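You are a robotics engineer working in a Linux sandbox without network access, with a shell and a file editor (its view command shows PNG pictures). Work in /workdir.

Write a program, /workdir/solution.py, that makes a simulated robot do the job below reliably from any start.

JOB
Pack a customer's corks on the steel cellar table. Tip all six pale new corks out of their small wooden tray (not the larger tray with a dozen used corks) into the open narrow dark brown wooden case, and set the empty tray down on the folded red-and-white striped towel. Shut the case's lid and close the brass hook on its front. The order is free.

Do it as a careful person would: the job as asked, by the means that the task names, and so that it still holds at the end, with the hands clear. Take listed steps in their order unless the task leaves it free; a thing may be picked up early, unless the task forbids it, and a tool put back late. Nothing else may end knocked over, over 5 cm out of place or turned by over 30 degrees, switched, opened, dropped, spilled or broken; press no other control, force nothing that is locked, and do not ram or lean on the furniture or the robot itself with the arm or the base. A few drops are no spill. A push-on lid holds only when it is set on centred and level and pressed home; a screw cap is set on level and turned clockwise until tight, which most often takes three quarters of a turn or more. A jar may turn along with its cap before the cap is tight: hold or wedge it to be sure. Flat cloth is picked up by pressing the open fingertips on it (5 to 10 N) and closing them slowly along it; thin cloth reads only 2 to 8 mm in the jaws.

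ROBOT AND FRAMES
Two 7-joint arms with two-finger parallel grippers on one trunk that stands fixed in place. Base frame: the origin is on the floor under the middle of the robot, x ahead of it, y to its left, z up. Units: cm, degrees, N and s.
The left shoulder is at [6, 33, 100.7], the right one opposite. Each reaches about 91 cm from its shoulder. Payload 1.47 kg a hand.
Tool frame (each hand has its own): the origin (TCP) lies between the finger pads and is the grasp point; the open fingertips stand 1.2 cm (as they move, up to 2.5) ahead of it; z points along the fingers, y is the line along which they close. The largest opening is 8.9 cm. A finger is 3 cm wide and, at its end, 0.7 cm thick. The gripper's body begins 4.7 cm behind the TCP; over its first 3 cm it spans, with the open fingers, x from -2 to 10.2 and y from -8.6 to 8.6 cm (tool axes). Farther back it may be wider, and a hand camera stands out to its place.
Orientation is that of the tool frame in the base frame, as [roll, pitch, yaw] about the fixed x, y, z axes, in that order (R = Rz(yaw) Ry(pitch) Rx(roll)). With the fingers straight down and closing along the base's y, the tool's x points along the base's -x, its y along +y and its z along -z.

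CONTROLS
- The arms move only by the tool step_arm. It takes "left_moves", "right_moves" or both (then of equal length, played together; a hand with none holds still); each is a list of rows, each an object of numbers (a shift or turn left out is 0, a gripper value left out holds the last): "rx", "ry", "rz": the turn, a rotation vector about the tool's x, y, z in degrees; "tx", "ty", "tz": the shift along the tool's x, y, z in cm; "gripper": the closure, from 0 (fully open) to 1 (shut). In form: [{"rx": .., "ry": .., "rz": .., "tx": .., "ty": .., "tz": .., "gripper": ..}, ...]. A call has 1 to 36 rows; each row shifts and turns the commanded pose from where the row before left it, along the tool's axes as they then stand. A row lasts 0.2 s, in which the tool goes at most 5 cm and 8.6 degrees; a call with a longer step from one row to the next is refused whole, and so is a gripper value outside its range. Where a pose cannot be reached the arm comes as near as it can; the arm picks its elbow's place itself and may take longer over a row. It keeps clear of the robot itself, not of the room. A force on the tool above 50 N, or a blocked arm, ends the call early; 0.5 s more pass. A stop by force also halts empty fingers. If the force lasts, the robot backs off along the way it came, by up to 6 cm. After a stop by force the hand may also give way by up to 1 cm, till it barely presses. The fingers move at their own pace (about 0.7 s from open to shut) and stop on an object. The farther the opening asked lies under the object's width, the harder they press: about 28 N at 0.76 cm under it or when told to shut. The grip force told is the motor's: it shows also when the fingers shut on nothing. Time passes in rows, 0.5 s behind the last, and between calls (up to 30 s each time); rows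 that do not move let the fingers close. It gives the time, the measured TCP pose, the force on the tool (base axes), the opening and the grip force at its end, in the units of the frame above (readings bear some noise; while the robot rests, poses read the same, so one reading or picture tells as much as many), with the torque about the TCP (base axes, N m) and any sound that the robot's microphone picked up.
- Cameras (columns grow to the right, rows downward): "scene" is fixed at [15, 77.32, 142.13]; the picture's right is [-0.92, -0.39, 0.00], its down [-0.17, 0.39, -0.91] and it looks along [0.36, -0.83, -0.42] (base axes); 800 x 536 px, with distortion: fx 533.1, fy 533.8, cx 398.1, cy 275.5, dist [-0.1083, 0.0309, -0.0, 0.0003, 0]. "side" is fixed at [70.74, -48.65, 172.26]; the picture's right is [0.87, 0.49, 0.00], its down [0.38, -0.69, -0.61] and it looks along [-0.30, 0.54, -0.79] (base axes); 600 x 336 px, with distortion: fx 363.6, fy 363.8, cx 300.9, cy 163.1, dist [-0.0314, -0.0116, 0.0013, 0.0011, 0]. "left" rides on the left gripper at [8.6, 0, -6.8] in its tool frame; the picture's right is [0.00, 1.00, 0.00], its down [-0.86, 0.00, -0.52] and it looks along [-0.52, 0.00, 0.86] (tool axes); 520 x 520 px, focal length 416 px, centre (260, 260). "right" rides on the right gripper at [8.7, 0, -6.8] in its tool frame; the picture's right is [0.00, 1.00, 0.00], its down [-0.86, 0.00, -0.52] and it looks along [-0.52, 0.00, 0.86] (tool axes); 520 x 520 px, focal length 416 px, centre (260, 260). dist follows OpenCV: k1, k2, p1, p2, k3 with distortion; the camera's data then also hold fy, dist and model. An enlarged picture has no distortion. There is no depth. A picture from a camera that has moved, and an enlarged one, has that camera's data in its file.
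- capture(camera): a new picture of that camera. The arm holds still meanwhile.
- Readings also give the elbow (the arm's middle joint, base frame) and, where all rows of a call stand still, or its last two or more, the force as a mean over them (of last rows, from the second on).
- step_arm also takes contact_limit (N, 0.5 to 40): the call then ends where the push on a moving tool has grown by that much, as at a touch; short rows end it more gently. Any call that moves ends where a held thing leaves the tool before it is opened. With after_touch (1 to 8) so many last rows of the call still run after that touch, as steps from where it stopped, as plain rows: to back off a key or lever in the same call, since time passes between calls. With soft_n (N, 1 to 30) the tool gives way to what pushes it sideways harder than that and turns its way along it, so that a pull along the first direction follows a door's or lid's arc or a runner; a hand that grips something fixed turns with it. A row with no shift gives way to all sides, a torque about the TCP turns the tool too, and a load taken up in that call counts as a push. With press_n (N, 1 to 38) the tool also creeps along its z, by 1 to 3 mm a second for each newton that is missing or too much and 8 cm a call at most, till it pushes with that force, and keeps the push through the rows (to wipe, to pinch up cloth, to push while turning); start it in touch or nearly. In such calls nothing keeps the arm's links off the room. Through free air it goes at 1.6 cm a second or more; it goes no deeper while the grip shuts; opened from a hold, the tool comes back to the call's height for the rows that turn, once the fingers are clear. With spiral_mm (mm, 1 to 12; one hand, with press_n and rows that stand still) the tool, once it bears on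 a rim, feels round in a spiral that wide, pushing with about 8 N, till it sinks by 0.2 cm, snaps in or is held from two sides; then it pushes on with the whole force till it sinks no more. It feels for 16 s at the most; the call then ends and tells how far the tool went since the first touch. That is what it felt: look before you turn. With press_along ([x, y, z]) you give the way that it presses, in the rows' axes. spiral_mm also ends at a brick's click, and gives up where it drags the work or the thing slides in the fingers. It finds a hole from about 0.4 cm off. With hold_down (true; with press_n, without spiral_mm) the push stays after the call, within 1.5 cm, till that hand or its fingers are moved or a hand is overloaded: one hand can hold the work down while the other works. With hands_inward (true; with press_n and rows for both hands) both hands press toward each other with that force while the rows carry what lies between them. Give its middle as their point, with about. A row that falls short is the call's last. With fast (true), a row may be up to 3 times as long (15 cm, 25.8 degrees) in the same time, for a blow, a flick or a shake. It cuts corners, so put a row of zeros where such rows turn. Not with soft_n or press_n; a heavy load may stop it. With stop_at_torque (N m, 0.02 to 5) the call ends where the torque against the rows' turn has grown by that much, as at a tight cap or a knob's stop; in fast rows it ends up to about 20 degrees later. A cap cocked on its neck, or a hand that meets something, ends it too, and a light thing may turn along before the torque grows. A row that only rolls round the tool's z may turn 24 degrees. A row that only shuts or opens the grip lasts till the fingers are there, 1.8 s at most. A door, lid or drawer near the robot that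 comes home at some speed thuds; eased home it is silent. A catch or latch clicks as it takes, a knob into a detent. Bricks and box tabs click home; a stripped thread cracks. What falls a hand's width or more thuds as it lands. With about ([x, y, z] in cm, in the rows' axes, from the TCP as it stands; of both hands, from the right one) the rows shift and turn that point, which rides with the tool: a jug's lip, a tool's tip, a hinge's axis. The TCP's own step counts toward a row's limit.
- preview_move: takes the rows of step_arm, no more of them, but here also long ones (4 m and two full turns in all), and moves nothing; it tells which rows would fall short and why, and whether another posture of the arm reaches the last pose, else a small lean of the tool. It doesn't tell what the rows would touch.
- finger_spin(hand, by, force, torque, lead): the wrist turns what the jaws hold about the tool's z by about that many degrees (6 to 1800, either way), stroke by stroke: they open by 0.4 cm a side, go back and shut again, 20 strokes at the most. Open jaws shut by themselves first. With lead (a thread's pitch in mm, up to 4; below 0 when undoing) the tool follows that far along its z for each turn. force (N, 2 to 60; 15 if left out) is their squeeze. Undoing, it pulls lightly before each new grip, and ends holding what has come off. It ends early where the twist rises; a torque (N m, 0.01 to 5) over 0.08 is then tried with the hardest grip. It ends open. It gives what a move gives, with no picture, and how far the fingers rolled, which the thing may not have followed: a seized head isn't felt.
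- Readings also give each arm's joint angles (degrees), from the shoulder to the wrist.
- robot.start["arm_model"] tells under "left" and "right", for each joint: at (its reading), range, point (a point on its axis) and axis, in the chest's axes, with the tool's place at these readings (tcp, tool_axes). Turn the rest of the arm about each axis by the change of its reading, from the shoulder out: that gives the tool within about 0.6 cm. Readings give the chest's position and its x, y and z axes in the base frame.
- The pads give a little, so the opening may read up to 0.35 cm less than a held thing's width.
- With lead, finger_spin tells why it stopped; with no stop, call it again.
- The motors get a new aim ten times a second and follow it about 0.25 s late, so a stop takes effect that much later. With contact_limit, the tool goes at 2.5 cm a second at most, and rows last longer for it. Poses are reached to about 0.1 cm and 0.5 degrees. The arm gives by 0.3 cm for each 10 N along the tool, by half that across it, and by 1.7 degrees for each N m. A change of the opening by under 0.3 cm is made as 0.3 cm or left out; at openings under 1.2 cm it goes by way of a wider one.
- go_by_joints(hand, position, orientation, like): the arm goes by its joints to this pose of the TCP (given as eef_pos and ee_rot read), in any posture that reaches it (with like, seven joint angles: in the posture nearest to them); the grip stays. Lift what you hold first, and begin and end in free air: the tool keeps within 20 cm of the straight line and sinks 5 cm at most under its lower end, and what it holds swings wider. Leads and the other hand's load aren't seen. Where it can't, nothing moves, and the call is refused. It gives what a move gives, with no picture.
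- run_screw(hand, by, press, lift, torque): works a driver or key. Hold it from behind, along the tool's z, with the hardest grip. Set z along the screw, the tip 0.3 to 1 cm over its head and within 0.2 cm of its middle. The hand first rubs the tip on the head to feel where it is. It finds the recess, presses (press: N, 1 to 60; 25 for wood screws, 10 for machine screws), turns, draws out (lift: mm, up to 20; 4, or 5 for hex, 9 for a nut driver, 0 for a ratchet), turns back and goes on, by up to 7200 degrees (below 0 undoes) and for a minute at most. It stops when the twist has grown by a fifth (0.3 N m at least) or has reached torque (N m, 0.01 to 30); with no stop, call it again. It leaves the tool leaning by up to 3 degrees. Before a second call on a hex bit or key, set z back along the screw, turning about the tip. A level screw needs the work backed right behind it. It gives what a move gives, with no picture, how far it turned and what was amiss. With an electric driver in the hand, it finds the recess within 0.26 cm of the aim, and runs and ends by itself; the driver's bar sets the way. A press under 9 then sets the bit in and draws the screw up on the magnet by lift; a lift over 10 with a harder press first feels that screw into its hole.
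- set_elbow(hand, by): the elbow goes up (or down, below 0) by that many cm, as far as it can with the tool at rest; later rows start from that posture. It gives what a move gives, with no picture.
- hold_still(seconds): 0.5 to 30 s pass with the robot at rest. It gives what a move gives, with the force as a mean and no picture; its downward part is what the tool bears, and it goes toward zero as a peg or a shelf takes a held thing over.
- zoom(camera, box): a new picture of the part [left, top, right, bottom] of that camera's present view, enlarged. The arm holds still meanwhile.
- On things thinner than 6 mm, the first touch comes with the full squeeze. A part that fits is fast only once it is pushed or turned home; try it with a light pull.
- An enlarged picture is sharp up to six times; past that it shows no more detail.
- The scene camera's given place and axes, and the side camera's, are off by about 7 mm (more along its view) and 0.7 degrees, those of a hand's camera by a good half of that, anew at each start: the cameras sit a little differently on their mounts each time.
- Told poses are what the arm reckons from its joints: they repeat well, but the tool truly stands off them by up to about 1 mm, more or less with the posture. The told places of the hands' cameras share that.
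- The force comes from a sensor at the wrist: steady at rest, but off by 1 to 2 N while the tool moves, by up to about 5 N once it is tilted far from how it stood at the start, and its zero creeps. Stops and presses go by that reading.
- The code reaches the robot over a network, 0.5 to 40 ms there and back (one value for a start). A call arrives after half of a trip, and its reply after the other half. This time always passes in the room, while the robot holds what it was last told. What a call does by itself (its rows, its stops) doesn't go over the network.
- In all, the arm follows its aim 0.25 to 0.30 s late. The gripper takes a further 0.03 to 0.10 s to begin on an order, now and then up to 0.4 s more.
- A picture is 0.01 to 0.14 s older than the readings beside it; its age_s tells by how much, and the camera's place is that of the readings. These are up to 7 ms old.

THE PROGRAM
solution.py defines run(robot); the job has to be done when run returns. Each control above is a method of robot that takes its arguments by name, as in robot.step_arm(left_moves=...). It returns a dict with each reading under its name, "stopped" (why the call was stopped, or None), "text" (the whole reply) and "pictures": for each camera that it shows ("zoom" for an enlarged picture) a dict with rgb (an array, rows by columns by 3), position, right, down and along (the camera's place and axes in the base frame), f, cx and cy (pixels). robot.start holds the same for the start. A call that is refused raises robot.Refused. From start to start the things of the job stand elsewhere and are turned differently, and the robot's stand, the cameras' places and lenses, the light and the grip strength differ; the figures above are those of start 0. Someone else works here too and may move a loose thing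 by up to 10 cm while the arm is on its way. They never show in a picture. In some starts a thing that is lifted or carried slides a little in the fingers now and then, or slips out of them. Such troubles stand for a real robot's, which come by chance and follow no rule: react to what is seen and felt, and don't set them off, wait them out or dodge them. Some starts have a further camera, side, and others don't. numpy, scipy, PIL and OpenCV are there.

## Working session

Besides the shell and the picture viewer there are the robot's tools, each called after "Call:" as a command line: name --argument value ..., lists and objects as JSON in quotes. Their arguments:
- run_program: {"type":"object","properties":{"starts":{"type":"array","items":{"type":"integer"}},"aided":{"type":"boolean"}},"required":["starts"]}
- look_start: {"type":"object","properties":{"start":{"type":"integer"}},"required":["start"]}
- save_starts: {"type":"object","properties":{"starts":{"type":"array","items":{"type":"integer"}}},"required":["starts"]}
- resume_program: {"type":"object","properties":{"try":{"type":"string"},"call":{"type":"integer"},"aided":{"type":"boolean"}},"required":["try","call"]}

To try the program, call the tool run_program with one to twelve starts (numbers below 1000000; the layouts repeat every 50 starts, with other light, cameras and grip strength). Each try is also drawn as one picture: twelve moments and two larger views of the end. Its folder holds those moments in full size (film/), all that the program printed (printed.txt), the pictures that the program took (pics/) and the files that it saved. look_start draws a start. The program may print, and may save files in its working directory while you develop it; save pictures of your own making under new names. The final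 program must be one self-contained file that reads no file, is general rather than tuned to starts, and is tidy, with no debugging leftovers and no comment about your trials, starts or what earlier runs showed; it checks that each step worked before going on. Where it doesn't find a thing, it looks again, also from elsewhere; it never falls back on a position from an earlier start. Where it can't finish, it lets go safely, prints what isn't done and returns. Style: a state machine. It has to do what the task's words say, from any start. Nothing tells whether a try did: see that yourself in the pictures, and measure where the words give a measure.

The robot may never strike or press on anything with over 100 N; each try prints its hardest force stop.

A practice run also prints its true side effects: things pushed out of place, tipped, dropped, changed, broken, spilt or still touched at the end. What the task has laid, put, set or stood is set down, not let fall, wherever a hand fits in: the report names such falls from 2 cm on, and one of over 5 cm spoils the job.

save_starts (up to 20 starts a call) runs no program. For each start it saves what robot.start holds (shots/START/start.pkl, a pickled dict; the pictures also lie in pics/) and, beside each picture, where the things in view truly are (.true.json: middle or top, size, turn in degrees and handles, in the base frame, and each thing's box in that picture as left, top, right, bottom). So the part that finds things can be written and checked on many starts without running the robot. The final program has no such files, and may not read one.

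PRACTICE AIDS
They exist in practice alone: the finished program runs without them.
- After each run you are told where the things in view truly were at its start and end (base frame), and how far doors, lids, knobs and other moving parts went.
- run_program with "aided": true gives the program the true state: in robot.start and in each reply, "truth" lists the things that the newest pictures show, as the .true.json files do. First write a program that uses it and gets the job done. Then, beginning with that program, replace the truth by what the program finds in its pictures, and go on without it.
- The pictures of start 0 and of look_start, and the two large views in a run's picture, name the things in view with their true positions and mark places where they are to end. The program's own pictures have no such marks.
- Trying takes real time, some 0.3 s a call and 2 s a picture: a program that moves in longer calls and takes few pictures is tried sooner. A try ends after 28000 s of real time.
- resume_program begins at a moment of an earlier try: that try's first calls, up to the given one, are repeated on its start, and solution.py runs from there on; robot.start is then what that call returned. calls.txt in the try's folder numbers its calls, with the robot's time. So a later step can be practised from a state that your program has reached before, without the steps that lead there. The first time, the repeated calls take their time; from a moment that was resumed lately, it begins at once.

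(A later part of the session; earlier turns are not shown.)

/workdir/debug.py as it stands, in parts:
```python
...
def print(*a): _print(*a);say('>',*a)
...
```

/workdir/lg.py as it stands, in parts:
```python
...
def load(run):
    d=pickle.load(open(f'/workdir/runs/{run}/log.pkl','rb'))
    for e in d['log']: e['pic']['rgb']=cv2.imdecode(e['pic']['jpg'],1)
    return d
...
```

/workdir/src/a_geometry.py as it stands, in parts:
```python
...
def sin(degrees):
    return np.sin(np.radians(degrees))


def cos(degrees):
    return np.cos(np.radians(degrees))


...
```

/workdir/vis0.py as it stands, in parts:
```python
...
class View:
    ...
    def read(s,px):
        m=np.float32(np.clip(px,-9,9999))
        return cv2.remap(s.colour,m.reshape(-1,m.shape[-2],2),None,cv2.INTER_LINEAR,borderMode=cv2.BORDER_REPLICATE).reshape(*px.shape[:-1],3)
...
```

```bash
cd /workdir && ls runs | grep 021; python3 rep.py 021 | cut -c1-220
```

```text
021_start114
021_start12
021_start120
021_start125
021_start59
021_start60
021_start114 calibrate survey pick carry recover survey pick carry take pour set_down count gather shut hook hook end ['corks 4'] end 288.6 cpu 41
   carry r 45.3 [-0.3, 0.0, 0.0] 3.2 thud, thud
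   carry !! Setback('the right hand lost its hold')
   set_down #19 l SLID [0.2, -0.5, -0.1] tilt 2 vs 0 [0.91 0.32] [0.65 0.46] towel[-0.6, 0.2, 0.0]
   gather !! fetch [3.0, -19.5, 1.2] 2.4 [-1.0, -0.0, 0.0] 1
   gather !! fetch [8.2, -20.9, 1.2] 4.4 [-0.5, 0.9, 0.0] 4
021_start12 calibrate survey pick carry recover survey pick carry recover survey pick carry take pour set_down count gather shut hook hook end ['corks 0'] end 550.7 cpu 77
   carry !! Setback('the right hand lost its hold')
   carry !! Setback('the right hand lost its hold')
   pick #17 r [0.45 0.51] tray[-0.2, 0.2, 1.6]
   carry #19 l SLID [-0.1, 0.1, -0.5] tilt 3 vs 0 [0.70 0.57] case[0.1, -0.2, 0.1] [0.64 0.44]
   gather !! fetch [0.0, -29.3, 1.2] 2.4 [-1.0, 0.2, 0.0] -2
   gather !! fetch [3.9, -23.3, 2.2] 2.4 [-0.0, 1.0, 0.0] -5
   gather !! fetch [-7.4, -31.8, 1.2] 4.4 [0.2, 1.0, 0.0] 1
   gather !! fetch [-13.2, -27.1, 1.2] 2.4 [-1.0, 0.1, -0.3] -2
   gather !! fetch [-0.1, -29.3, 1.2] 2.4 [-1.0, 0.2, 0.0] 7
   gather !! fetch [-7.4, -31.8, 1.2] 4.4 [0.2, 0.9, -0.3] 7
   gather !! fetch [4.8, -29.4, 1.2] 4.4 [-0.6, 0.8, 0.0] 7
   gather !! fetch [-6.2, -27.2, 1.2] 2.4 [-1.0, 0.3, 0.0] 7
   gather !! fetch [-0.1, -29.4, 1.2] 2.4 [-1.0, 0.2, 0.0] -5
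   gather !! fetch [-7.4, -31.7, 1.2] 4.4 [0.2, 1.0, 0.0] -8
   gather !! fetch [4.7, -29.5, 1.2] 4.4 [-0.6, 0.8, 0.0] -5
   gather !! fetch [-7.4, -31.7, 1.2] 4.4 [0.2, 0.9, -0.3] -8
   gather !! fetch [-0.1, -29.3, 1.2] 4.4 [0.2, 0.8, 0.5] -5
   gather !! fetch [-7.5, -31.8, 1.2] 4.4 [0.2, 0.8, 0.5] -8
   gather !! fetch [-0.1, -29.3, 1.2] 4.4 [0.2, 0.9, -0.3] -5
   gather !! fetch [-7.5, -31.7, 1.2] 4.4 [0.2, 1.0, 0.0] -8
   gather !! fetch [-0.1, -29.4, 1.2] 2.4 [-0.9, 0.2, -0.3] -5
   gather !! fetch [-7.5, -31.7, 1.2] 4.4 [0.2, 0.9, -0.3] -8
   hook > Not done: tip the corks into the case
021_start120 calibrate survey pick carry recover survey pick carry take pour set_down count gather recover recover survey recover survey count gather shut hook recover survey hook hook end ['corks 6', 'corks 6'] end 470.
   carry r 44.9 [0.1, -0.3, -0.1] 3.2 thud
   carry !! Setback('the right hand lost its hold')
   gather !! fetch [-20.3, 13.2, 1.2] 2.4 [-0.0, -1.0, 0.0] -8
   gather !! Setback('the left arm was stopped: stopped in row 7 (right hand): the force on the tool passed its limit at 53 N (the readings are from after the s
   recover l 200.2 [2.4, 8.7, -30.1] 8.9
   recover l 201.1 [3.0, 10.9, -36.6] 8.9
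   recover !! FellShort('the left arm fell short of its aim') ('r', [32.4, 4.3, 118.2], [26.7, -16.1, 20.1, 102.3, 13.3, 77.1, -135.7]) ('l', [34.8, 16.7, 115.6]
   survey !! Setback('the right arm was stopped: stopped in row 4 (left hand): the force on the tool passed its limit at 78 N (the readings are from after the s
   gather !! fetch [-20.3, 13.3, 1.2] 4.4 [-1.0, 0.0, 0.0] 7
   gather #52 l [0.37 0.53 NO] [0.44 1.00] [0.47 1.00]
   gather !! fetch [-22.0, 12.6, 1.2] 2.4 [-0.0, -1.0, -0.3] -2
   gather !! fetch [-23.0, 12.3, 1.2] 4.4 [-1.0, 0.0, -0.3] -2
   gather !! fetch [-23.8, 12.0, 1.2] 2.4 [-0.0, -0.9, 0.5] 4
   gather !! fetch [-24.2, 11.9, 1.2] 4.4 [-0.9, 0.0, 0.5] 4
   gather !! fetch [-24.7, 12.0, 1.2] 2.4 [-0.0, -1.0, 0.0] 1
   gather !! fetch [-24.8, 12.1, 1.2] 4.4 [-1.0, 0.0, 0.0] 1
   hook !! FellShort('the right arm fell short of its aim') ('r', [42.4, 6.2, 101.6], [-32.2, -40.7, 80.3, 127.9, 8.1, 30.6, 49.9]) ('l', [30.7, 15.3, 94.6], 
   recover l 438.2 [-5.0, 6.2, -14.6] 5.6
   recover l 439.0 [-6.2, 8.5, -18.6] 5.57
   hook > Not done: tip the corks into the case
021_start125 calibrate survey pick carry recover survey pick carry take pour set_down count gather shut hook hook end ['corks 2'] end 475.3 cpu 56
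   carry r 41.7 [0.0, 0.0, 0.1] 3.2 thud, thud
   carry !! Setback('the right hand lost its hold')
   gather #24 r [0.59 1.00] [0.72 1.00] [0.47 1.00]
   gather !! fetch [-3.1, -32.1, 1.2] 2.4 [-0.0, 0.9, 0.5] -2
   gather !! fetch [2.1, -32.2, 1.2] 2.4 [-0.2, 0.8, 0.5] -2
   gather #26 r [0.56 1.00] [0.72 1.00] [0.48 1.00]
   gather !! fetch [-3.1, -32.1, 1.2] 4.4 [-1.0, -0.0, -0.3] -2
   gather !! fetch [-3.1, -32.0, 1.2] 2.4 [-0.0, 1.0, -0.3] -2
   gather !! fetch [-3.1, -32.1, 1.2] 2.4 [-0.0, 1.0, -0.3] -2
   gather !! fetch [-3.1, -32.0, 1.2] 4.4 [-1.0, -0.0, -0.3] -2
   gather #30 r [0.56 1.00] [0.75 1.00] [0.48 1.00]
   gather !! fetch [-3.1, -32.0, 1.2] 4.4 [-1.0, -0.0, 0.0] -2
   gather !! fetch [-0.2, -27.1, 1.2] 2.4 [-0.3, 0.9, 0.0] 1
   gather #32 r [0.58 1.00] [0.46 1.00]
   gather !! fetch [-3.0, -32.0, 1.2] 4.4 [-1.0, -0.0, 0.0] 1
   gather #33 r [0.59 1.00] [0.44 1.00]
   gather !! fetch [-3.2, -32.0, 1.2] 4.4 [-1.0, -0.0, -0.3] 1
   gather #34 r [0.60 1.00] [0.48 1.00]
   gather !! fetch [-3.1, -32.1, 1.2] 4.4 [-0.9, -0.0, 0.5] 1
   gather !! fetch [-3.0, -31.5, 1.2] 4.4 [-1.0, -0.1, -0.3] 4
   gather !! fetch [-3.0, -31.4, 1.2] 2.4 [-0.1, 0.9, 0.5] 4
   gather #37 r [0.57 1.00] [0.47 1.00]
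   gather !! fetch [-3.0, -31.3, 1.2] 2.4 [-0.1, 1.0, -0.3] 1
   gather #38 r [0.58 1.00] [0.44 1.00]
   gather !! fetch [-3.1, -31.3, 1.2] 2.4 [-0.1, 0.9, 0.5] 1
   gather !! fetch [2.0, -32.1, 1.2] 2.4 [-0.2, 1.0, 0.0] 1
   gather !! fetch [2.0, -32.0, 1.2] 2.4 [-0.2, 0.9, -0.3] 1
   gather !! fetch [-2.9, -31.3, 1.2] 2.4 [-0.1, 1.0, 0.0] 4
   hook #45 r [0.49 1.00]
   hook > Not done: tip the corks into the case
021_start59 calibrate survey pick carry take pour set_down count gather shut hook hook end ['corks 5'] end 158.1 cpu 23
   carry #9 l SLID [-0.2, 0.0, -0.5] tilt 1 vs 0 [0.71 0.57] case[0.1, -0.2, -0.0] [0.66 0.43]
   set_down #14 l SLID [0.0, -0.7, -0.9] tilt 5 vs 0 [0.89 0.33] [0.64 0.44] towel[-0.6, 0.5, -6.0]
021_start60 calibrate survey pick carry recover survey pick carry recover survey pick carry recover survey pick carry recover survey pick carry take pour set_down count gather shut hook hook end ['corks 5'] end 398.1 cpu
   carry r 43.0 [0.1, 0.0, 0.1] 3.19 thud, thud
   carry !! Setback('the right hand lost its hold')
   pick #13 r  tray MOVED [0.0, 0.0, 0.0] yaw -360 tilt 0 [0.61 0.99] tray[0.1, -0.2, -0.0]
   carry !! Setback('the right hand lost its hold')
   pick #26 l SLID [0.2, -0.1, -0.3] tilt 0 vs 4 [0.70 0.64] case[-0.2, -0.1, -0.1]
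   carry !! Setback('the right hand lost its hold')
   carry !! Setback('the right hand lost its hold')
   carry #45 l SLID [0.1, 0.1, -1.1] tilt 11 vs 1 [0.75 0.56] case[-0.2, -0.1, -0.2] [0.72 0.46]
   hook #69 r  case MOVED [-0.1, -0.4, 0.0] yaw 1 tilt 0 [0.69 1.00]
   hook > Not done: tip the corks into the case
```

```bash
cd /workdir && sed -n 1,75p runs/021_start60/debug.txt | cut -c1-200; cat runs/021_start60/calls.txt | sed -n 1,5p; ls runs/021_start60
```

```text
calibrate 0.0
   joints right [15.5, -17.5, -6.2, 97.0, 8.0, 98.4, -169.2] None
  #0 r
  #1 r
  #2 l
  #3 l
survey 10.9
  #4 r
  #5 l [0.64 1.00] tray[0.1, 0.2, 0.0] [0.71 0.55] [0.78 0.43] case[-0.2, -0.2, -0.2] [0.65 1.00] towel[-0.6, 0.4, 0.0]
pick 13.6
  #6 r [0.62 0.95] tray[0.2, -0.1, -0.1]
  #7 r [0.62 0.46] tray[0.1, -0.1, -0.1]
  #8 l [0.72 0.64] case[-0.2, -0.1, -0.2]
carry 37.6
   DROP right [-2.7, -20.8, 10.5, 0.0]
    r 43.0 [0.1, 0.0, 0.1] 3.19 thud, thud 
  !! Setback('the right hand lost its hold')
> carry: the right hand lost its hold
recover 44.2
survey 46.7
  #9 r
  #10 l [0.68 1.00] tray[0.0, 0.2, -0.1] [0.69 0.54] [0.79 0.44] case[-0.2, -0.2, -0.2]
pick 52.7
  #11 r [0.53 0.95] tray[0.1, -0.2, 0.0]
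  #12 r [0.59 0.46] tray[0.0, -0.1, -0.1]
    r 73.7 [0.5, 0.5, 1.5] 1.6  stopped in row 2 (right hand): the force on the tool changed by as muc
  #13 r  tray MOVED [0.0, 0.0, 0.0] yaw -360 tilt 0 [0.61 0.99] tray[0.1, -0.2, -0.0]
  #14 r [0.61 0.55] tray[0.0, -0.1, -0.0]
    r 82.8 [0.1, 0.0, 0.3] 1.56  stopped in row 2 (right hand): the force on the tool changed by as muc
  #15 r [0.52 0.88] tray[0.1, -0.1, 0.2]
  #16 r [0.55 0.47] tray[0.0, -0.2, -0.1]
    r 92.2 [0.7, 0.2, 0.9] 1.6  stopped in row 2 (right hand): the force on the tool changed by as muc
  #17 r [0.58 0.68] tray[0.2, -0.2, -0.0]
  #18 r [0.58 0.37] tray[0.1, -0.2, -0.1]
  #19 l [0.70 0.64] case[-0.2, -0.1, -0.1]
carry 103.2
    r 105.2 [0.2, 0.0, 0.2] 0.0  stopped in row 2 (right hand): the held thing left the tool; the comma
  !! Setback('the right hand lost its hold')
> carry: the right hand lost its hold
recover 105.2
survey 108.7
  #20 r
  #21 l [0.69 1.00] tray[0.1, 0.1, -0.5] [0.69 0.54] [0.76 0.43] case[-0.2, -0.2, -0.2]
pick 114.7
  #22 r [0.54 0.95] tray[0.2, -0.2, -0.6]
  #23 r [0.60 0.46] tray[0.1, -0.2, -0.6]
    r 135.5 [0.0, -0.2, 0.8] 1.6  stopped in row 3 (right hand): the force on the tool changed by as muc
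  #24 r [0.57 0.98] tray[0.3, -0.2, -0.9]
  #25 r [0.67 0.52] tray[0.1, -0.1, -0.7]
  #26 l SLID [0.2, -0.1, -0.3] tilt 0 vs 4 [0.70 0.64] case[-0.2, -0.1, -0.1]
carry 145.9
    r 148.9 [0.4, -0.1, 0.0] 0.0  stopped in row 7 (right hand): the held thing left the tool; the comma
  !! Setback('the right hand lost its hold')
> carry: the right hand lost its hold
recover 148.9
survey 151.9
  #27 r
  #28 l [0.68 1.00] tray[0.1, 0.1, 0.5] [0.69 0.54] [0.78 0.44] case[-0.2, -0.2, -0.2]
pick 157.8
  #29 r [0.58 0.90] tray[0.2, -0.1, -0.2]
  #30 r [0.52 0.46] tray[0.1, 0.1, 0.1]
    r 177.2 [0.1, 0.1, 1.7] 1.56  stopped in row 4 (right hand): the force on the tool changed by as muc
  #31 r [0.62 0.87] tray[0.1, -0.2, 0.5]
  #32 r [0.65 0.52] tray[0.1, -0.1, 0.3]
    r 186.8 [0.2, -0.1, 0.5] 1.56  stopped in row 3 (right hand): the force on the tool changed by as muc
  #33 r [0.59 0.87] tray[0.2, -0.1, -0.4]
  #34 r [0.54 0.46] tray[0.1, -0.1, -0.2]
    r 196.4 [0.3, -0.1, 1.1] 1.56  stopped in row 4 (right hand): the force on the tool changed by as muc
  #35 r [0.63 0.61] tray[0.1, -0.3, 0.5]
  #36 r [0.73 0.37] tray[0.1, -0.2, 0.5]
  #37 l [0.69 0.65] case[-0.2, -0.1, -0.1]
carry 204.9
    r 208.2 [0.5, 0.0, 0.0] 0.0  stopped in row 7 (right hand): the held thing left the tool; the comma
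  !! Setback('the right hand lost its hold')
> carry: the right hand lost its hold
1 2.5 s step_arm
2 4.5 s go_by_joints
3 4.5 s capture
4 5.9 s step_arm
5 5.9 s capture
calls.txt
debug.txt
film
film.png
log.pkl
pics
printed.txt
solution.py
```

```bash
cd /workdir && sed -n '/^gather/,$p' runs/021_start125/debug.txt | cut -c1-170 | head -60; echo; sed -n '/^gather/,$p' runs/021_start12/debug.txt | cut -c1-170 | head -60
```

```text
gather 148.3
  #22 r
  #23 l
  #24 r [0.59 1.00] [0.72 1.00] [0.47 1.00]
  !! fetch [-3.1, -32.1, 1.2] 2.4 [-0.0, 0.9, 0.5] -2
    r 170.2 [-0.2, -0.3, 0.2] 3.67  stopped in row 9 (right hand): the force on the tool changed by as muc
  #25 r [0.46 1.00] [0.62 1.00] [0.64 1.00]
  !! fetch [2.1, -32.2, 1.2] 2.4 [-0.2, 0.8, 0.5] -2
    r 182.8 [0.2, -0.1, 0.1] 3.67  stopped in row 11 (right hand): the force on the tool changed by as mu
  #26 r [0.56 1.00] [0.72 1.00] [0.48 1.00]
  !! fetch [-3.1, -32.1, 1.2] 4.4 [-1.0, -0.0, -0.3] -2
    r 195.9 [-0.2, -0.2, 0.0] 5.76  stopped in row 16 (right hand): the force on the tool changed by as mu
  #27 r [0.44 1.00] [0.62 1.00] [0.66 1.00]
  !! fetch [-3.1, -32.0, 1.2] 2.4 [-0.0, 1.0, -0.3] -2
    r 211.8 [-0.1, 0.8, 0.3] 3.73  stopped in row 22 (right hand): the force on the tool changed by as mu
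  #28 r [0.52 1.00] [0.70 1.00] [0.51 1.00]
  !! fetch [-3.1, -32.1, 1.2] 2.4 [-0.0, 1.0, -0.3] -2
    r 224.7 [-0.2, 0.1, -0.1] 3.67  stopped in row 10 (right hand): the force on the tool changed by as mu
  #29 r [0.44 1.00] [0.63 1.00] [0.67 1.00]
  !! fetch [-3.1, -32.0, 1.2] 4.4 [-1.0, -0.0, -0.3] -2
    r 238.5 [-0.4, -0.2, 0.6] 5.76  stopped in row 16 (right hand): the force on the tool changed by as mu
  #30 r [0.56 1.00] [0.75 1.00] [0.48 1.00]
  !! fetch [-3.1, -32.0, 1.2] 4.4 [-1.0, -0.0, 0.0] -2
    r 251.4 [0.2, 0.2, 0.3] 5.76  stopped in row 16 (right hand): the force on the tool changed by as mu
  #31 r [0.39 1.00 NO] [0.60 1.00] [0.62 1.00]
  !! fetch [-0.2, -27.1, 1.2] 2.4 [-0.3, 0.9, 0.0] 1
  #32 r [0.58 1.00] [0.46 1.00]
  !! fetch [-3.0, -32.0, 1.2] 4.4 [-1.0, -0.0, 0.0] 1
    r 297.0 [0.3, 0.0, 0.4] 5.69  stopped in row 16 (right hand): the force on the tool changed by as mu
  #33 r [0.59 1.00] [0.44 1.00]
  !! fetch [-3.2, -32.0, 1.2] 4.4 [-1.0, -0.0, -0.3] 1
    r 309.7 [0.0, -0.1, 0.2] 5.69  stopped in row 16 (right hand): the force on the tool changed by as mu
  #34 r [0.60 1.00] [0.48 1.00]
  !! fetch [-3.1, -32.1, 1.2] 4.4 [-0.9, -0.0, 0.5] 1
    r 322.0 [-0.1, 0.0, 0.8] 5.69  stopped in row 15 (right hand): the force on the tool changed by as mu
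  #35 r [0.55 1.00] [0.00 0.00 NO]
  !! fetch [-3.0, -31.5, 1.2] 4.4 [-1.0, -0.1, -0.3] 4
    r 334.8 [-0.2, -0.1, 0.3] 5.69  stopped in row 16 (right hand): the force on the tool changed by as mu
  #36 r [0.55 1.00] [0.00 0.00 NO]
  !! fetch [-3.0, -31.4, 1.2] 2.4 [-0.1, 0.9, 0.5] 4
    r 346.5 [0.2, -0.2, 0.1] 3.76  stopped in row 10 (right hand): the force on the tool changed by as mu
  #37 r [0.57 1.00] [0.47 1.00]
  !! fetch [-3.0, -31.3, 1.2] 2.4 [-0.1, 1.0, -0.3] 1
    r 363.3 [0.0, 0.4, 0.0] 3.67  stopped in row 22 (right hand): the force on the tool changed by as mu
  #38 r [0.58 1.00] [0.44 1.00]
  !! fetch [-3.1, -31.3, 1.2] 2.4 [-0.1, 0.9, 0.5] 1
    r 376.7 [-0.1, -0.3, -0.2] 3.73  stopped in row 11 (right hand): the force on the tool changed by as mu
  #39 r [0.62 1.00] [0.60 1.00]
  !! fetch [2.0, -32.1, 1.2] 2.4 [-0.2, 1.0, 0.0] 1
    r 389.7 [-0.2, 0.1, 0.2] 3.73  stopped in row 14 (right hand): the force on the tool changed by as mu
  #40 r [0.76 1.00] [0.50 1.00]
  !! fetch [2.0, -32.0, 1.2] 2.4 [-0.2, 0.9, -0.3] 1
  #41 r [0.55 1.00]
  !! fetch [-2.9, -31.3, 1.2] 2.4 [-0.1, 1.0, 0.0] 4
    r 437.4 [-0.4, -0.2, 0.8] 3.76  stopped in row 17 (right hand): the force on the tool changed by as mu
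shut 438.4
  #42 r [0.68 0.43] case[-0.1, -0.1, -0.0]
hook 457.6
  #43 r [0.67 1.00]
  #44 r [0.73 0.20] case[-0.3, -0.0, -0.1]

gather 181.9
  #27 r
  #28 l
  #29 r [0.62 1.00] [0.66 1.00] [0.71 1.00] [0.74 1.00] [0.65 1.00]
  !! fetch [0.0, -29.3, 1.2] 2.4 [-1.0, 0.2, 0.0] -2
    r 206.3 [0.1, 0.7, 0.1] 3.77  stopped in row 15 (right hand): the force on the tool changed by as mu
  #30 r [0.56 1.00] [0.65 1.00] [0.72 1.00] [0.86 0.74] [0.72 1.00]
  !! fetch [3.9, -23.3, 2.2] 2.4 [-0.0, 1.0, 0.0] -5
  #31 r [0.64 1.00] [0.65 1.00] [0.64 1.00] [0.70 1.00] [0.69 1.00]
  !! fetch [-7.4, -31.8, 1.2] 4.4 [0.2, 1.0, 0.0] 1
    r 253.4 [-0.6, 0.1, 1.2] 5.67  stopped in row 9 (right hand): the force on the tool changed by as muc
  #32 r [0.49 1.00] [0.63 1.00] [0.60 1.00] [0.64 1.00] [0.65 1.00]
  !! fetch [-13.2, -27.1, 1.2] 2.4 [-1.0, 0.1, -0.3] -2
  #33 r [0.58 1.00] [0.63 1.00] [0.64 1.00] [0.72 1.00]
  !! fetch [-0.1, -29.3, 1.2] 2.4 [-1.0, 0.2, 0.0] 7
    r 304.1 [-0.2, 0.5, 0.0] 3.69  stopped in row 15 (right hand): the force on the tool changed by as mu
  #34 r [0.62 1.00] [0.65 1.00] [0.66 1.00] [0.70 1.00]
  !! fetch [-7.4, -31.8, 1.2] 4.4 [0.2, 0.9, -0.3] 7
    r 318.4 [-0.6, 0.5, 1.0] 5.77  stopped in row 10 (right hand): the force on the tool changed by as mu
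  #35 r [0.60 1.00] [0.67 1.00] [0.66 1.00] [0.72 1.00]
  !! fetch [4.8, -29.4, 1.2] 4.4 [-0.6, 0.8, 0.0] 7
    r 333.9 [0.2, 0.5, 0.1] 5.72  stopped in row 17 (right hand): the force on the tool changed by as mu
  #36 r [0.61 1.00] [0.57 1.00] [0.61 1.00] [0.66 1.00]
  !! fetch [-6.2, -27.2, 1.2] 2.4 [-1.0, 0.3, 0.0] 7
  #37 r [0.55 1.00] [0.60 1.00] [0.67 1.00]
  !! fetch [-0.1, -29.4, 1.2] 2.4 [-1.0, 0.2, 0.0] -5
    r 381.3 [0.0, 0.7, 0.1] 3.72  stopped in row 15 (right hand): the force on the tool changed by as mu
  #38 r [0.61 1.00] [0.69 1.00]
  !! fetch [-7.4, -31.7, 1.2] 4.4 [0.2, 1.0, 0.0] -8
    r 393.2 [-0.6, 0.1, 0.7] 5.67  stopped in row 10 (right hand): the force on the tool changed by as mu
  #39 r [0.56 1.00] [0.62 1.00] [0.70 1.00]
  !! fetch [4.7, -29.5, 1.2] 4.4 [-0.6, 0.8, 0.0] -5
    r 408.6 [-0.1, 0.2, -0.3] 5.67  stopped in row 17 (right hand): the force on the tool changed by as mu
  #40 r [0.61 1.00] [0.64 1.00] [0.67 1.00]
  !! fetch [-7.4, -31.7, 1.2] 4.4 [0.2, 0.9, -0.3] -8
    r 421.7 [-1.0, 0.7, 1.2] 5.67  stopped in row 10 (right hand): the force on the tool changed by as mu
  #41 r [0.59 1.00] [0.60 1.00] [0.71 1.00]
  !! fetch [-0.1, -29.3, 1.2] 4.4 [0.2, 0.8, 0.5] -5
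    r 439.5 [-0.3, 0.3, 0.9] 5.67  stopped in row 15 (right hand): the force on the tool changed by as mu
  #42 r [0.68 1.00] [0.65 1.00] [0.57 1.00]
  !! fetch [-7.5, -31.8, 1.2] 4.4 [0.2, 0.8, 0.5] -8
    r 453.2 [-0.1, 0.7, 1.4] 5.67  stopped in row 9 (right hand): the force on the tool changed by as muc
  #43 r [0.56 1.00] [0.71 1.00] [0.62 1.00]
  !! fetch [-0.1, -29.3, 1.2] 4.4 [0.2, 0.9, -0.3] -5
    r 472.2 [-0.8, 0.3, 0.5] 5.67  stopped in row 22 (right hand): the force on the tool changed by as mu
  #44 r [0.56 1.00] [0.60 1.00] [0.63 1.00]
  !! fetch [-7.5, -31.7, 1.2] 4.4 [0.2, 1.0, 0.0] -8
    r 486.3 [-0.8, 0.2, 0.8] 5.67  stopped in row 9 (right hand): the force on the tool changed by as muc
  #45 r [0.52 1.00] [0.58 1.00] [0.65 1.00]
  !! fetch [-0.1, -29.4, 1.2] 2.4 [-0.9, 0.2, -0.3] -5
    r 500.3 [-0.3, 0.2, -0.2] 3.72  stopped in row 14 (right hand): the force on the tool changed by as mu
  #46 r [0.61 1.00] [0.62 1.00] [0.65 1.00]
  !! fetch [-7.5, -31.7, 1.2] 4.4 [0.2, 0.9, -0.3] -8
    r 512.6 [-0.8, 0.4, 0.5] 5.67  stopped in row 10 (right hand): the force on the tool changed by as mu
shut 513.8
  #47 r [0.68 0.42] case[0.1, -0.3, 0.7]
    r 530.0 [-0.6, 0.4, 0.0] 3.17 thud 
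hook 532.2
  #48 r [0.63 0.97]
  #49 r [0.73 0.20] case[0.1, -0.3, -0.2]
```

```bash
cd /workdir && python3 - <<'E'
import pickle,numpy as np
L=pickle.load(open('runs/021_start60/log.pkl','rb'))['log']
for i in (8,19,26,37,44,45):
    e=L[i];r=e['read'];print(i,e['tag'],e['cam'],r['right_width'],r['right_gripper_force'],r['right_eef_pos'],r['right_ee_rot'],None if e['grips'][1] is None else np.round(e['grips'][1][:3,3],2))
E
python3 lg.py 4 0.8 021_start60:11,021_start60:18,021_start60:25,021_start60:36; sed -n 75,100p runs/021_start60/debug.txt | cut -c1-200; cat lg.py | head -30
```

```text
8 pick left 0.61 26.0 [55.05, -24.09, 91.1] [-179.9, 0.3, 90.0] [0.04 7.24 3.1 ]
19 pick left 0.61 25.9 [51.53, -26.74, 91.1] [-180.0, 0.1, 90.2] [-3.78  7.17  3.1 ]
26 pick left 0.65 25.9 [51.81, -24.71, 91.95] [-175.9, 1.0, 90.5] [-1.77  7.2   3.07]
37 pick left 0.61 25.8 [51.09, -26.97, 91.11] [-179.8, 0.2, 90.5] [-3.77  7.2   3.11]
44 pick left 0.61 25.3 [50.42, -24.96, 91.13] [-179.9, 0.2, 89.9] [-1.79  7.2   3.13]
45 carry left 0.61 25.4 [62.01, -15.9, 101.73] [179.7, 0.6, 179.4] [-1.79  7.2   3.13]
> carry: the right hand lost its hold
recover 208.2
survey 210.8
  #38 r
  #39 l [0.68 1.00] tray[0.0, 0.1, -0.2] [0.72 0.55] [0.79 0.44] case[-0.2, -0.2, -0.2]
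pick 216.5
  #40 r [0.59 0.95] tray[0.1, -0.2, -0.3]
  #41 r [0.65 0.46] tray[0.0, -0.1, -0.4]
    r 240.2 [-0.1, -0.2, 1.1] 1.63  stopped in row 3 (right hand): the force on the tool changed by as muc
  #42 r [0.62 0.99] tray[0.1, -0.1, -0.3]
  #43 r [0.69 0.56] tray[0.0, -0.1, -0.4]
  #44 l [0.69 0.66] case[-0.2, -0.1, -0.2]
carry 249.0
  #45 l SLID [0.1, 0.1, -1.1] tilt 11 vs 1 [0.75 0.56] case[-0.2, -0.1, -0.2] [0.72 0.46]
    r 263.5 [0.5, 0.0, -1.7] 0.61  stopped in row 8 (right hand): the force on the tool changed by as muc
take 263.5
  #46 l [0.53 0.70]
  #47 l [0.60 0.44] tray[-0.1, -0.1, -0.1]
pour 276.4
  #48 l [0.75 0.36]
  #49 r [0.55 0.79] case[0.1, -0.3, -0.2] [0.75 0.66]
set_down 301.4
  #50 l [0.86 0.35] [0.61 0.41] towel[-0.6, 0.4, 0.0]
    l 309.6 [0.7, -0.4, 0.0] 0.61  stopped in row 10 (left hand): the force on the tool changed by as muc
  #51 l [0.71 0.73] tray[-0.0, -0.1, -0.3]
count 313.3
import pickle,cv2,numpy as np,sys
def load(run):
    d=pickle.load(open(f'/workdir/runs/{run}/log.pkl','rb'))
    for e in d['log']: e['pic']['rgb']=cv2.imdecode(e['pic']['jpg'],1)
    return d
def sheet(ims,cols,scale,out='/workdir/v/a.png'):
    o=[]
    for name,im in ims:
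        im=cv2.resize(im[:,:,::-1],None,fx=scale,fy=scale,interpolation=cv2.INTER_AREA if scale<1 else cv2.INTER_CUBIC).copy()
        cv2.putText(im,name,(3,14),0,.45,(0,255,0),1);o.append(im)
    h=max(i.shape[0] for i in o);w=max(i.shape[1] for i in o)
    M=np.zeros(((len(o)+cols-1)//cols*h,cols*w,3),np.uint8)
    for k,i in enumerate(o): M[k//cols*h:k//cols*h+i.shape[0],k%cols*w:k%cols*w+i.shape[1]]=i
    cv2.imwrite(out,M)
if __name__=='__main__':
    ims=[]
    for a in sys.argv[3:]:
        run,tags=a.split(':');d=load(run)
        for i,e in enumerate(d['log']):
            if e['tag'] in tags.split(',') or str(i) in tags.split(','): ims.append((f"{run[-8:]} {i} {e['tag']} {e['cam'][0]}",e['pic']['rgb']))
    sheet(ims,int(sys.argv[1]),float(sys.argv[2]))Traceback (most recent call last):
  File "/workdir/lg.py", line 18, in <module>
    run,tags=a.split(':');d=load(run)
    ^^^^^^^^
ValueError: too many values to unpack (expected 2)
```

View /workdir/v/a.png

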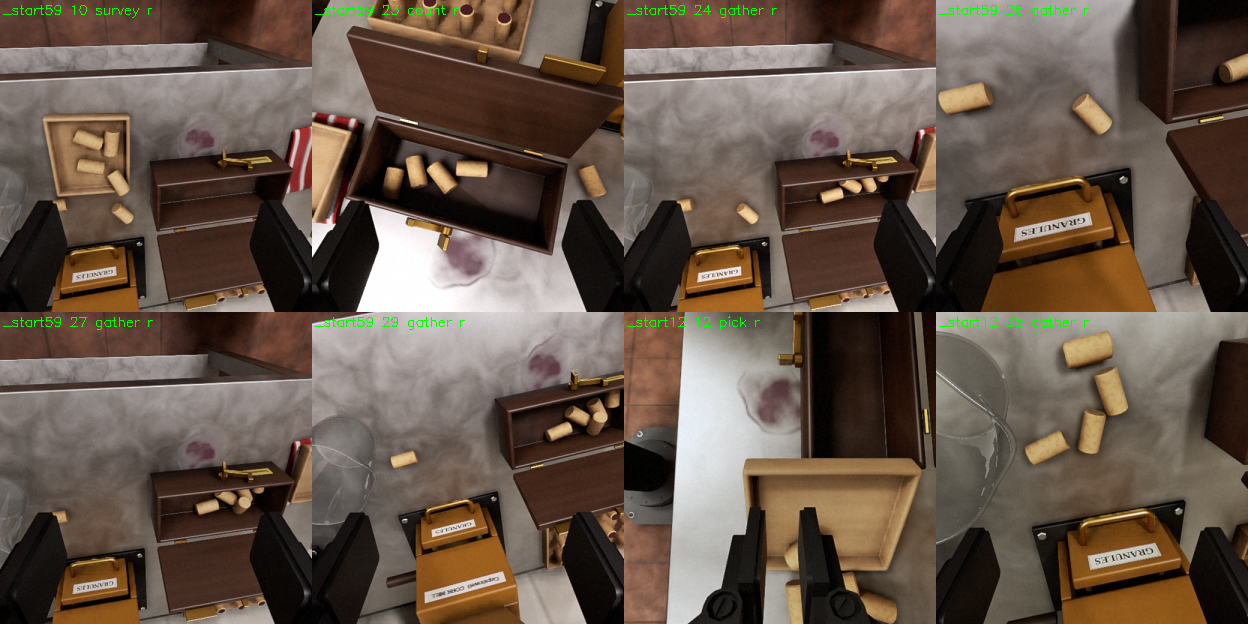

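```bash
cd /workdir && python3 - <<'E'
import glob,re,pickle,numpy as np,os
rows=[]
for f in sorted(glob.glob('runs/0*/debug.txt')):
    L=open(f).read().split('\n')
    try: log=pickle.load(open(os.path.dirname(f)+'/log.pkl','rb'))['log']
    except Exception: continue
    last=None
    for i,l in enumerate(L):
        m=re.match(r'  #(\d+)',l)
        if m: last=int(m.group(1))
        if l.startswith('carry'):
            seg=[]
            for k in L[i+1:]:
                if k and k[0] not in ' >': break
                seg.append(k)
            s=' '.join(seg)
            g=log[last].get('grips',(None,None))[1]
            t0=float(l.split()[1])
            m=re.search(r'r (\S+) \[[^\]]*\] 0.0 .*left the tool',s)
            rows.append((f.split('/')[1],None if g is None else np.round(g[:3,3],1).tolist(),'DROP' if 'DROP' in s else 'LOST %.1f'%(float(m.group(1))-t0) if m else 'lost?' if 'lost' in s else 'slid' if 'SLID' in s else 'ok'))
from collections import Counter
print(Counter((r[2].split()[0], None if r[1] is None else (abs(r[1][1])>6.5 and abs(r[1][0])<1 and 'centre' or 'off')) for r in rows))
for r in rows:
    if r[2][:4].lower()=='lost' or (r[1] is not None and not(abs(r[1][1])>6.5 and abs(r[1][0])<1)): print(r)
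E
python3 lg.py 4 0.8 021_start60:11,18,25,36
```

```text
Counter({('ok', 'centre'): 38, ('DROP', 'centre'): 15, ('ok', 'off'): 8, ('slid', 'centre'): 7, ('LOST', 'centre'): 3, ('LOST', 'off'): 3, ('slid', 'off'): 2})
('014_start0', [0.0, 7.2, 3.2], 'LOST 2.8')
('014_start17', [-6.2, -2.2, 3.1], 'ok')
('014_start2', [-6.2, -2.2, 3.2], 'ok')
('014_start4', [-6.2, -2.2, 3.2], 'ok')
('015_start16', [-6.2, -2.2, 3.1], 'ok')
('015_start24', [-6.2, -2.2, 3.1], 'ok')
('015_start6', [6.2, 2.2, 3.1], 'ok')
('017_start10', [6.2, 2.2, 3.1], 'ok')
('020_start54', [-6.1, -2.3, 3.2], 'ok')
('020_start59', [0.0, 7.2, 3.2], 'LOST 4.3')
('021_start12', [-0.1, -7.3, 3.2], 'LOST 1.8')
('021_start12', [1.8, -7.2, 3.2], 'slid')
('021_start60', [-3.8, 7.2, 3.1], 'LOST 2.0')
('021_start60', [-1.8, 7.2, 3.1], 'LOST 3.0')
('021_start60', [-3.8, 7.2, 3.1], 'LOST 3.3')
('021_start60', [-1.8, 7.2, 3.1], 'slid')
```

View /workdir/v/a.png

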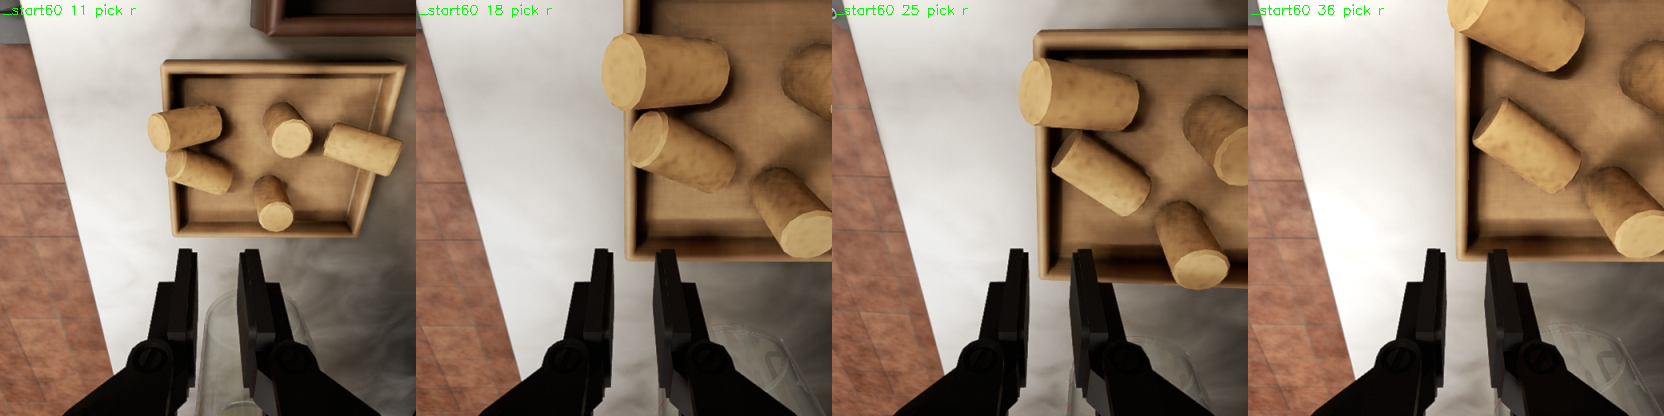

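```bash
cd /workdir && for r in runs/0*/debug.txt; do n=$(grep -c SLID $r); l=$(grep -c 'left the tool' $r); d=$(grep -c DROP $r); echo -n "$(basename $(dirname $r) | sed s/start//):$n/$l/$d "; done; echo; grep -h SLID runs/01[6-9]*/debug.txt runs/02*/debug.txt | grep -o '#[0-9]* . SLID.*vs [0-9]*' | tr '\n' ';'; python3 - <<'E'
import pickle,numpy as np
L=pickle.load(open('runs/021_start59/log.pkl','rb'))['log']
for i in (7,8,9,10,11,12,13,14,15):
    e=L[i];r=e['read'];print(i,e['tag'],e['cam'],r['right_width'],r['right_force'],r['right_moment'],r['left_width'],r['left_force'],r['left_moment'])
E
```

```text
013_9:0/0/0 014_0:0/2/0 014_1:1/0/0 014_17:0/0/0 014_2:1/0/0 014_4:1/0/0 014_5:0/0/0 014_7:0/0/0 014_8:1/0/0 015_13:2/0/0 015_16:0/0/0 015_18:0/0/0 015_21:0/0/0 015_23:0/0/0 015_24:0/0/0 015_26:0/0/0 015_28:1/0/0 015_29:1/0/0 015_3:0/0/0 015_6:0/0/0 015_7:0/0/0 016_10:0/0/1 016_11:0/0/1 016_12:0/0/1 016_14:0/0/1 016_20:0/0/1 016_22:0/0/1 016_27:0/0/1 016_7:0/0/0 017_10:1/0/1 017_11:1/0/1 017_12:1/0/1 017_13:2/0/0 017_25:0/0/1 017_27:3/0/1 018_12:0/3/1 018_64:0/0/0 018_70:0/0/0 018_72:0/0/0 018_75:0/0/0 018_77:0/0/0 019_12:1/0/1 019_57:4/0/0 019_65:0/0/0 019_69:0/0/0 019_72:0/0/0 019_78:0/0/0 020_12:0/0/1 020_54:0/0/0 020_57:1/0/0 020_58:0/0/0 020_59:0/1/0 020_63:3/0/0 021_114:1/0/1 021_12:1/1/1 021_120:0/0/1 021_125:0/0/1 021_59:2/0/0 021_60:2/3/1 
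#14 l SLID [0.0, 0.2, 0.1] tilt 0 vs 4;#20 r SLID [-0.0, 0.5, 0.1] tilt 1 vs 3;#22 l SLID [-0.0, 0.3, -0.6] tilt 6 vs 0;#11 l SLID [-0.0, 0.2, 0.5] tilt 1 vs 0;#12 l SLID [-0.0, 0.1, 0.5] tilt 1 vs 0;#10 l SLID [0.1, -0.1, 0.7] tilt 2 vs 0;#11 l SLID [0.0, -0.0, 0.7] tilt 2 vs 0;#12 l SLID [0.0, -0.0, 0.7] tilt 2 vs 0;#21 l SLID [-0.0, 0.2, 0.3] tilt 4 vs 0;#10 l SLID [-0.0, 0.0, -1.3] tilt 12 vs 0;#49 l SLID [-0.1, -0.0, -0.3] tilt 0 vs 4;#50 l SLID [-0.1, -0.0, -0.3] tilt 0 vs 4;#52 r SLID [0.0, -0.1, -0.5] tilt 17 vs 15;#10 l SLID [-0.2, 0.1, -1.6] tilt 6 vs 1;#10 l SLID [0.2, 0.1, 1.3] tilt 1 vs 0;#11 l SLID [0.2, 0.1, 1.2] tilt 1 vs 0;#12 l SLID [0.2, 0.1, 1.2] tilt 1 vs 0;#19 l SLID [0.2, -0.5, -0.1] tilt 2 vs 0;#19 l SLID [-0.1, 0.1, -0.5] tilt 3 vs 0;#9 l SLID [-0.2, 0.0, -0.5] tilt 1 vs 0;#14 l SLID [0.0, -0.7, -0.9] tilt 5 vs 0;#26 l SLID [0.2, -0.1, -0.3] tilt 0 vs 4;#45 l SLID [0.1, 0.1, -1.1] tilt 11 vs 1;7 pick right 1.63 [-0.3, 0.3, -0.2] [-0.05, -0.04, 0.0] 8.89 [-0.1, -0.1, 0.1] [0.02, 0.01, 0.01]
8 pick left 0.61 [0.4, 0.7, -0.2] [-0.21, 0.0, -0.03] 8.89 [0.2, 0.1, 0.2] [-0.01, 0.03, 0.01]
9 carry left 0.61 [-0.3, 0.5, -1.8] [-0.22, -0.04, 0.0] 8.89 [0.3, 0.2, -0.2] [-0.03, 0.05, 0.01]
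10 take left 0.61 [-0.6, 0.5, -0.3] [-0.12, -0.1, 0.02] 1.63 [-1.1, -1.9, 1.3] [0.29, -0.07, 0.17]
11 take left 0.61 [0.2, 0.6, -0.9] [-0.12, -0.05, 0.0] 1.63 [-1.1, -2.0, 1.3] [0.31, -0.07, 0.16]
12 pour left 8.89 [-1.3, 1.3, 0.9] [-0.21, -0.06, -0.22] 0.61 [-1.1, -2.1, -0.4] [0.41, 0.04, 0.16]
13 pour right 8.89 [-1.4, 1.0, 1.2] [-0.19, -0.04, -0.19] 0.61 [-1.2, -2.6, -0.7] [0.42, 0.05, 0.17]
14 set_down left 8.89 [-1.1, 1.2, 1.8] [-0.24, 0.05, -0.18] 0.61 [-1.1, -2.2, -0.5] [0.39, 0.03, 0.16]
15 set_down left 8.89 [-1.4, 1.2, 1.2] [-0.22, -0.03, -0.2] 8.89 [-1.3, -2.3, 1.6] [0.35, -0.09, 0.18]
```

```bash
cd /workdir && sed -n '/^count/,$p' runs/021_start120/debug.txt | cut -c1-150 | head -64; python3 - <<'E'
import json,glob
for s in (20,):
    f=glob.glob(f'shots/{s}/pics/*scene.true.json')[0]
    j=json.load(open(f));j=j if isinstance(j,list) else j.get('things',j)
    for t in j: print({k:v for k,v in t.items() if k not in('box',)}) if 'cork' not in t['name'] or 'mill' in t['name'] or 'tray' in t['name'] else None
E
```

```text
count 140.5
  #21 r [0.55 0.96] [0.53 0.96] case[0.4, 0.1, -0.1] corks 6
gather 143.6
  #22 r
  #23 l
  #24 r
  #25 l
  #26 r
  #27 l
  #28 r [0.03 1.00 NO]
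  #29 r [0.58 1.00] [0.00 0.00 NO] [0.01 1.00 NO]
  #30 r [0.00 0.00 NO] [0.58 1.00] [0.01 1.00 NO]
  #31 r [0.26 0.79 NO] [0.00 0.00 NO] [0.00 1.00 NO] [0.01 1.00 NO] [0.28 0.45 NO]
  #32 l [0.38 0.55 NO] [0.44 1.00] [0.45 1.00] [0.37 1.00 NO]
  !! fetch [-20.3, 13.2, 1.2] 2.4 [-0.0, -1.0, 0.0] -8
  #33 r [0.01 1.00 NO]
    l 199.0 [1.3, -0.4, -0.4] 8.9  stopped in row 7 (right hand): the force on the tool passed its limit 
  !! Setback('the left arm was stopped: stopped in row 7 (right hand): the force on the tool passed its limit at 53 N (the readings are from after the
> gather: the left arm was stopped: stopped in row 7 (right hand): the force on the tool passed its limit at 53 N (the readings are from after the sto
recover 199.0
    l 200.2 [2.4, 8.7, -30.1] 8.9  
    l 201.1 [3.0, 10.9, -36.6] 8.9  
  !! FellShort('the left arm fell short of its aim') ('r', [32.4, 4.3, 118.2], [26.7, -16.1, 20.1, 102.3, 13.3, 77.1, -135.7]) ('l', [34.8, 16.7, 115.
> recover: the left arm fell short of its aim
recover 201.1
survey 201.1
    r 202.4 [-5.4, -2.3, -0.7] 8.9  stopped in row 4 (left hand): the force on the tool passed its limit a
  !! Setback('the right arm was stopped: stopped in row 4 (left hand): the force on the tool passed its limit at 78 N (the readings are from after the
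> survey: the right arm was stopped: stopped in row 4 (left hand): the force on the tool passed its limit at 78 N (the readings are from after the sto
recover 202.4
survey 202.4
  #34 r
  #35 l [0.70 0.56] [0.67 0.69] case[-0.1, 0.1, -0.1]
count 208.2
  #36 r [0.56 0.97] [0.55 0.97] case[0.4, 0.1, -0.1] corks 6
gather 214.4
  #37 r
  #38 l
  #39 r
  #40 l
  #41 r
  #42 l
  #43 r [0.02 1.00 NO]
  #44 r [0.58 1.00] [0.00 0.00 NO] [0.01 1.00 NO] [0.00 1.00 NO]
  #45 r [0.00 0.00 NO] [0.49 0.97] [0.00 0.00 NO] [0.01 1.00 NO]
  #46 r [0.28 0.50 NO] [0.00 0.00 NO] [0.00 1.00 NO] [0.30 0.45 NO]
  #47 l [0.45 0.58] [0.47 1.00] [0.46 1.00] [0.32 1.00 NO] [0.38 0.63 NO]
  !! fetch [-20.3, 13.3, 1.2] 4.4 [-1.0, 0.0, 0.0] 7
  #48 r [0.02 1.00 NO]
  #49 l
  #50 r [0.50 1.00] [0.00 0.00 NO] [0.00 1.00 NO]
  #51 r [0.14 0.68 NO] [0.04 1.00 NO] [0.00 1.00 NO]
  #52 l [0.37 0.53 NO] [0.44 1.00] [0.47 1.00]
  !! fetch [-22.0, 12.6, 1.2] 2.4 [-0.0, -1.0, -0.3] -2
  #53 r [0.02 1.00 NO] [0.01 1.00 NO]
  #54 l [0.48 1.00] [0.27 0.45 NO] [0.14 0.92 NO] [0.47 1.00] [0.08 1.00 NO]
  !! fetch [-23.0, 12.3, 1.2] 4.4 [-1.0, 0.0, -0.3] -2
  #55 r [0.01 1.00 NO] [0.00 1.00 NO] [0.22 0.42 NO]
  #56 l [0.22 0.42 NO] [0.35 1.00 NO] [0.46 1.00] [0.37 1.00 NO]
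  !! fetch [-23.8, 12.0, 1.2] 2.4 [-0.0, -0.9, 0.5] 4
  #57 l [0.24 0.37 NO] [0.51 1.00] [0.21 1.00 NO] [0.33 1.00 NO] [0.06 0.79 NO]
  !! fetch [-24.2, 11.9, 1.2] 4.4 [-0.9, 0.0, 0.5] 4
  #58 l [0.17 0.39 NO] [0.51 1.00] [0.37 1.00 NO] [0.43 1.00] [0.00 0.84 NO]
  !! fetch [-24.7, 12.0, 1.2] 2.4 [-0.0, -1.0, 0.0] 1
{'name': 'cork tray', 'centre': [55.1, -19.0, 89.1], 'size': [15.0, 13.0, 2.2], 'yaw': -180.0, 'tilt': 0, 'foot_top_z': [88.0, 90.2]}
{'name': 'presentation case', 'centre': [55.1, 3.0, 91.7], 'size': [25.0, 11.0, 7.5], 'yaw': -90.0, 'tilt': 0, 'foot_top_z': [88.0, 95.5]}
{'name': 'folded tea towel', 'centre': [55.1, 25.0, 88.8], 'size': [15.8, 16.4, 1.7], 'yaw': 90.0, 'tilt': 0, 'foot_top_z': [87.9, 89.7]}
{'name': 'sommelier case lid', 'centre': [63.1, 3.0, 100.9], 'handles': [[65.0, -4.5, 106.9]], 'moves': 'turns', 'axis': [0.0, 1.0, 0.0], 'pivot': [60.8, 3.0, 95.5], 'now': 105.0, 'shut_open': [0.0, 105.0]}
{'name': 'sommelier case hook', 'centre': [48.6, 4.6, 92.6], 'handles': [[47.6, 3.0, 92.5]], 'moves': 'turns', 'axis': [-1.0, 0.0, 0.0], 'pivot': [49.6, 3.0, 92.5], 'now': 70.0, 'shut_open': [0.0, 70.0]}
{'name': 'measuring jug', 'centre': [51.6, -37.9, 95.2], 'size': [17.3, 12.0, 14.5], 'yaw': -90.0, 'tilt': 0, 'foot_top_z': [88.0, 102.5], 'handles': [[51.6, -46.0, 96.0]]}
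```

```bash
cd /workdir && python3 lg.py 4 0.75 021_start120:21,29,32,54; grep -h -A0 "measuring jug\|mill" -r runs/021_start120/printed.txt | head -3; python3 - <<'E'
import json,glob,numpy as np
names=set()
for s in range(30):
    seen={}
    for f in glob.glob(f'shots/{s}/pics/*.true.json'):
        j=json.load(open(f));j=j if isinstance(j,list) else j.get('things',j)
        for t in j: seen[t['name']]=t
    names|=set(seen)
    c=seen['presentation case'];a=np.radians(c['yaw']+90);R=np.array([[np.cos(a),np.sin(a)],[-np.sin(a),np.cos(a)]])
    if s%3==0: print(s,[(n[:10],np.round(R@(np.array(t['centre'][:2])-c['centre'][:2]),1).tolist(),t.get('size'),round(t.get('yaw',0)-c['yaw'])) for n,t in seen.items() if 'jug' in n or 'mill' in n and 'size' in t or n=='cork tray'])
print(names)
E
```

```text
0 [('cork tray', [-5.6, -22.2], [15.0, 13.0, 2.2], 96)]
3 [('cork tray', [5.8, -23.5], [15.0, 13.0, 2.2], 97)]
6 [('cork tray', [-0.7, -23.0], [15.0, 13.0, 2.2], 176), ('measuring ', [-3.5, -41.0], [17.3, 12.0, 14.5], 0)]
9 [('cork tray', [0.0, -22.0], [15.0, 13.0, 2.2], 270)]
12 [('cork tray', [0.0, -22.0], [15.0, 13.0, 2.2], 270)]
15 [('cork tray', [0.0, -22.0], [15.0, 13.0, 2.2], -90), ('measuring ', [-3.5, -40.9], [17.3, 12.0, 14.5], 0)]
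18 [('cork tray', [0.0, -22.0], [15.0, 13.0, 2.2], -90)]
21 [('cork tray', [-2.7, -22.8], [15.0, 13.0, 2.2], 101)]
24 [('cork tray', [-8.3, -21.7], [15.0, 13.0, 2.2], 181)]
27 [('cork tray', [0.0, -22.0], [15.0, 13.0, 2.2], -90), ('measuring ', [-3.5, -40.9], [17.3, 12.0, 14.5], 0)]
{'presentation case', 'cork tray', 'folded tea towel', 'sommelier case hook', 'measuring jug', 'sommelier case lid', 'new cork'}
```

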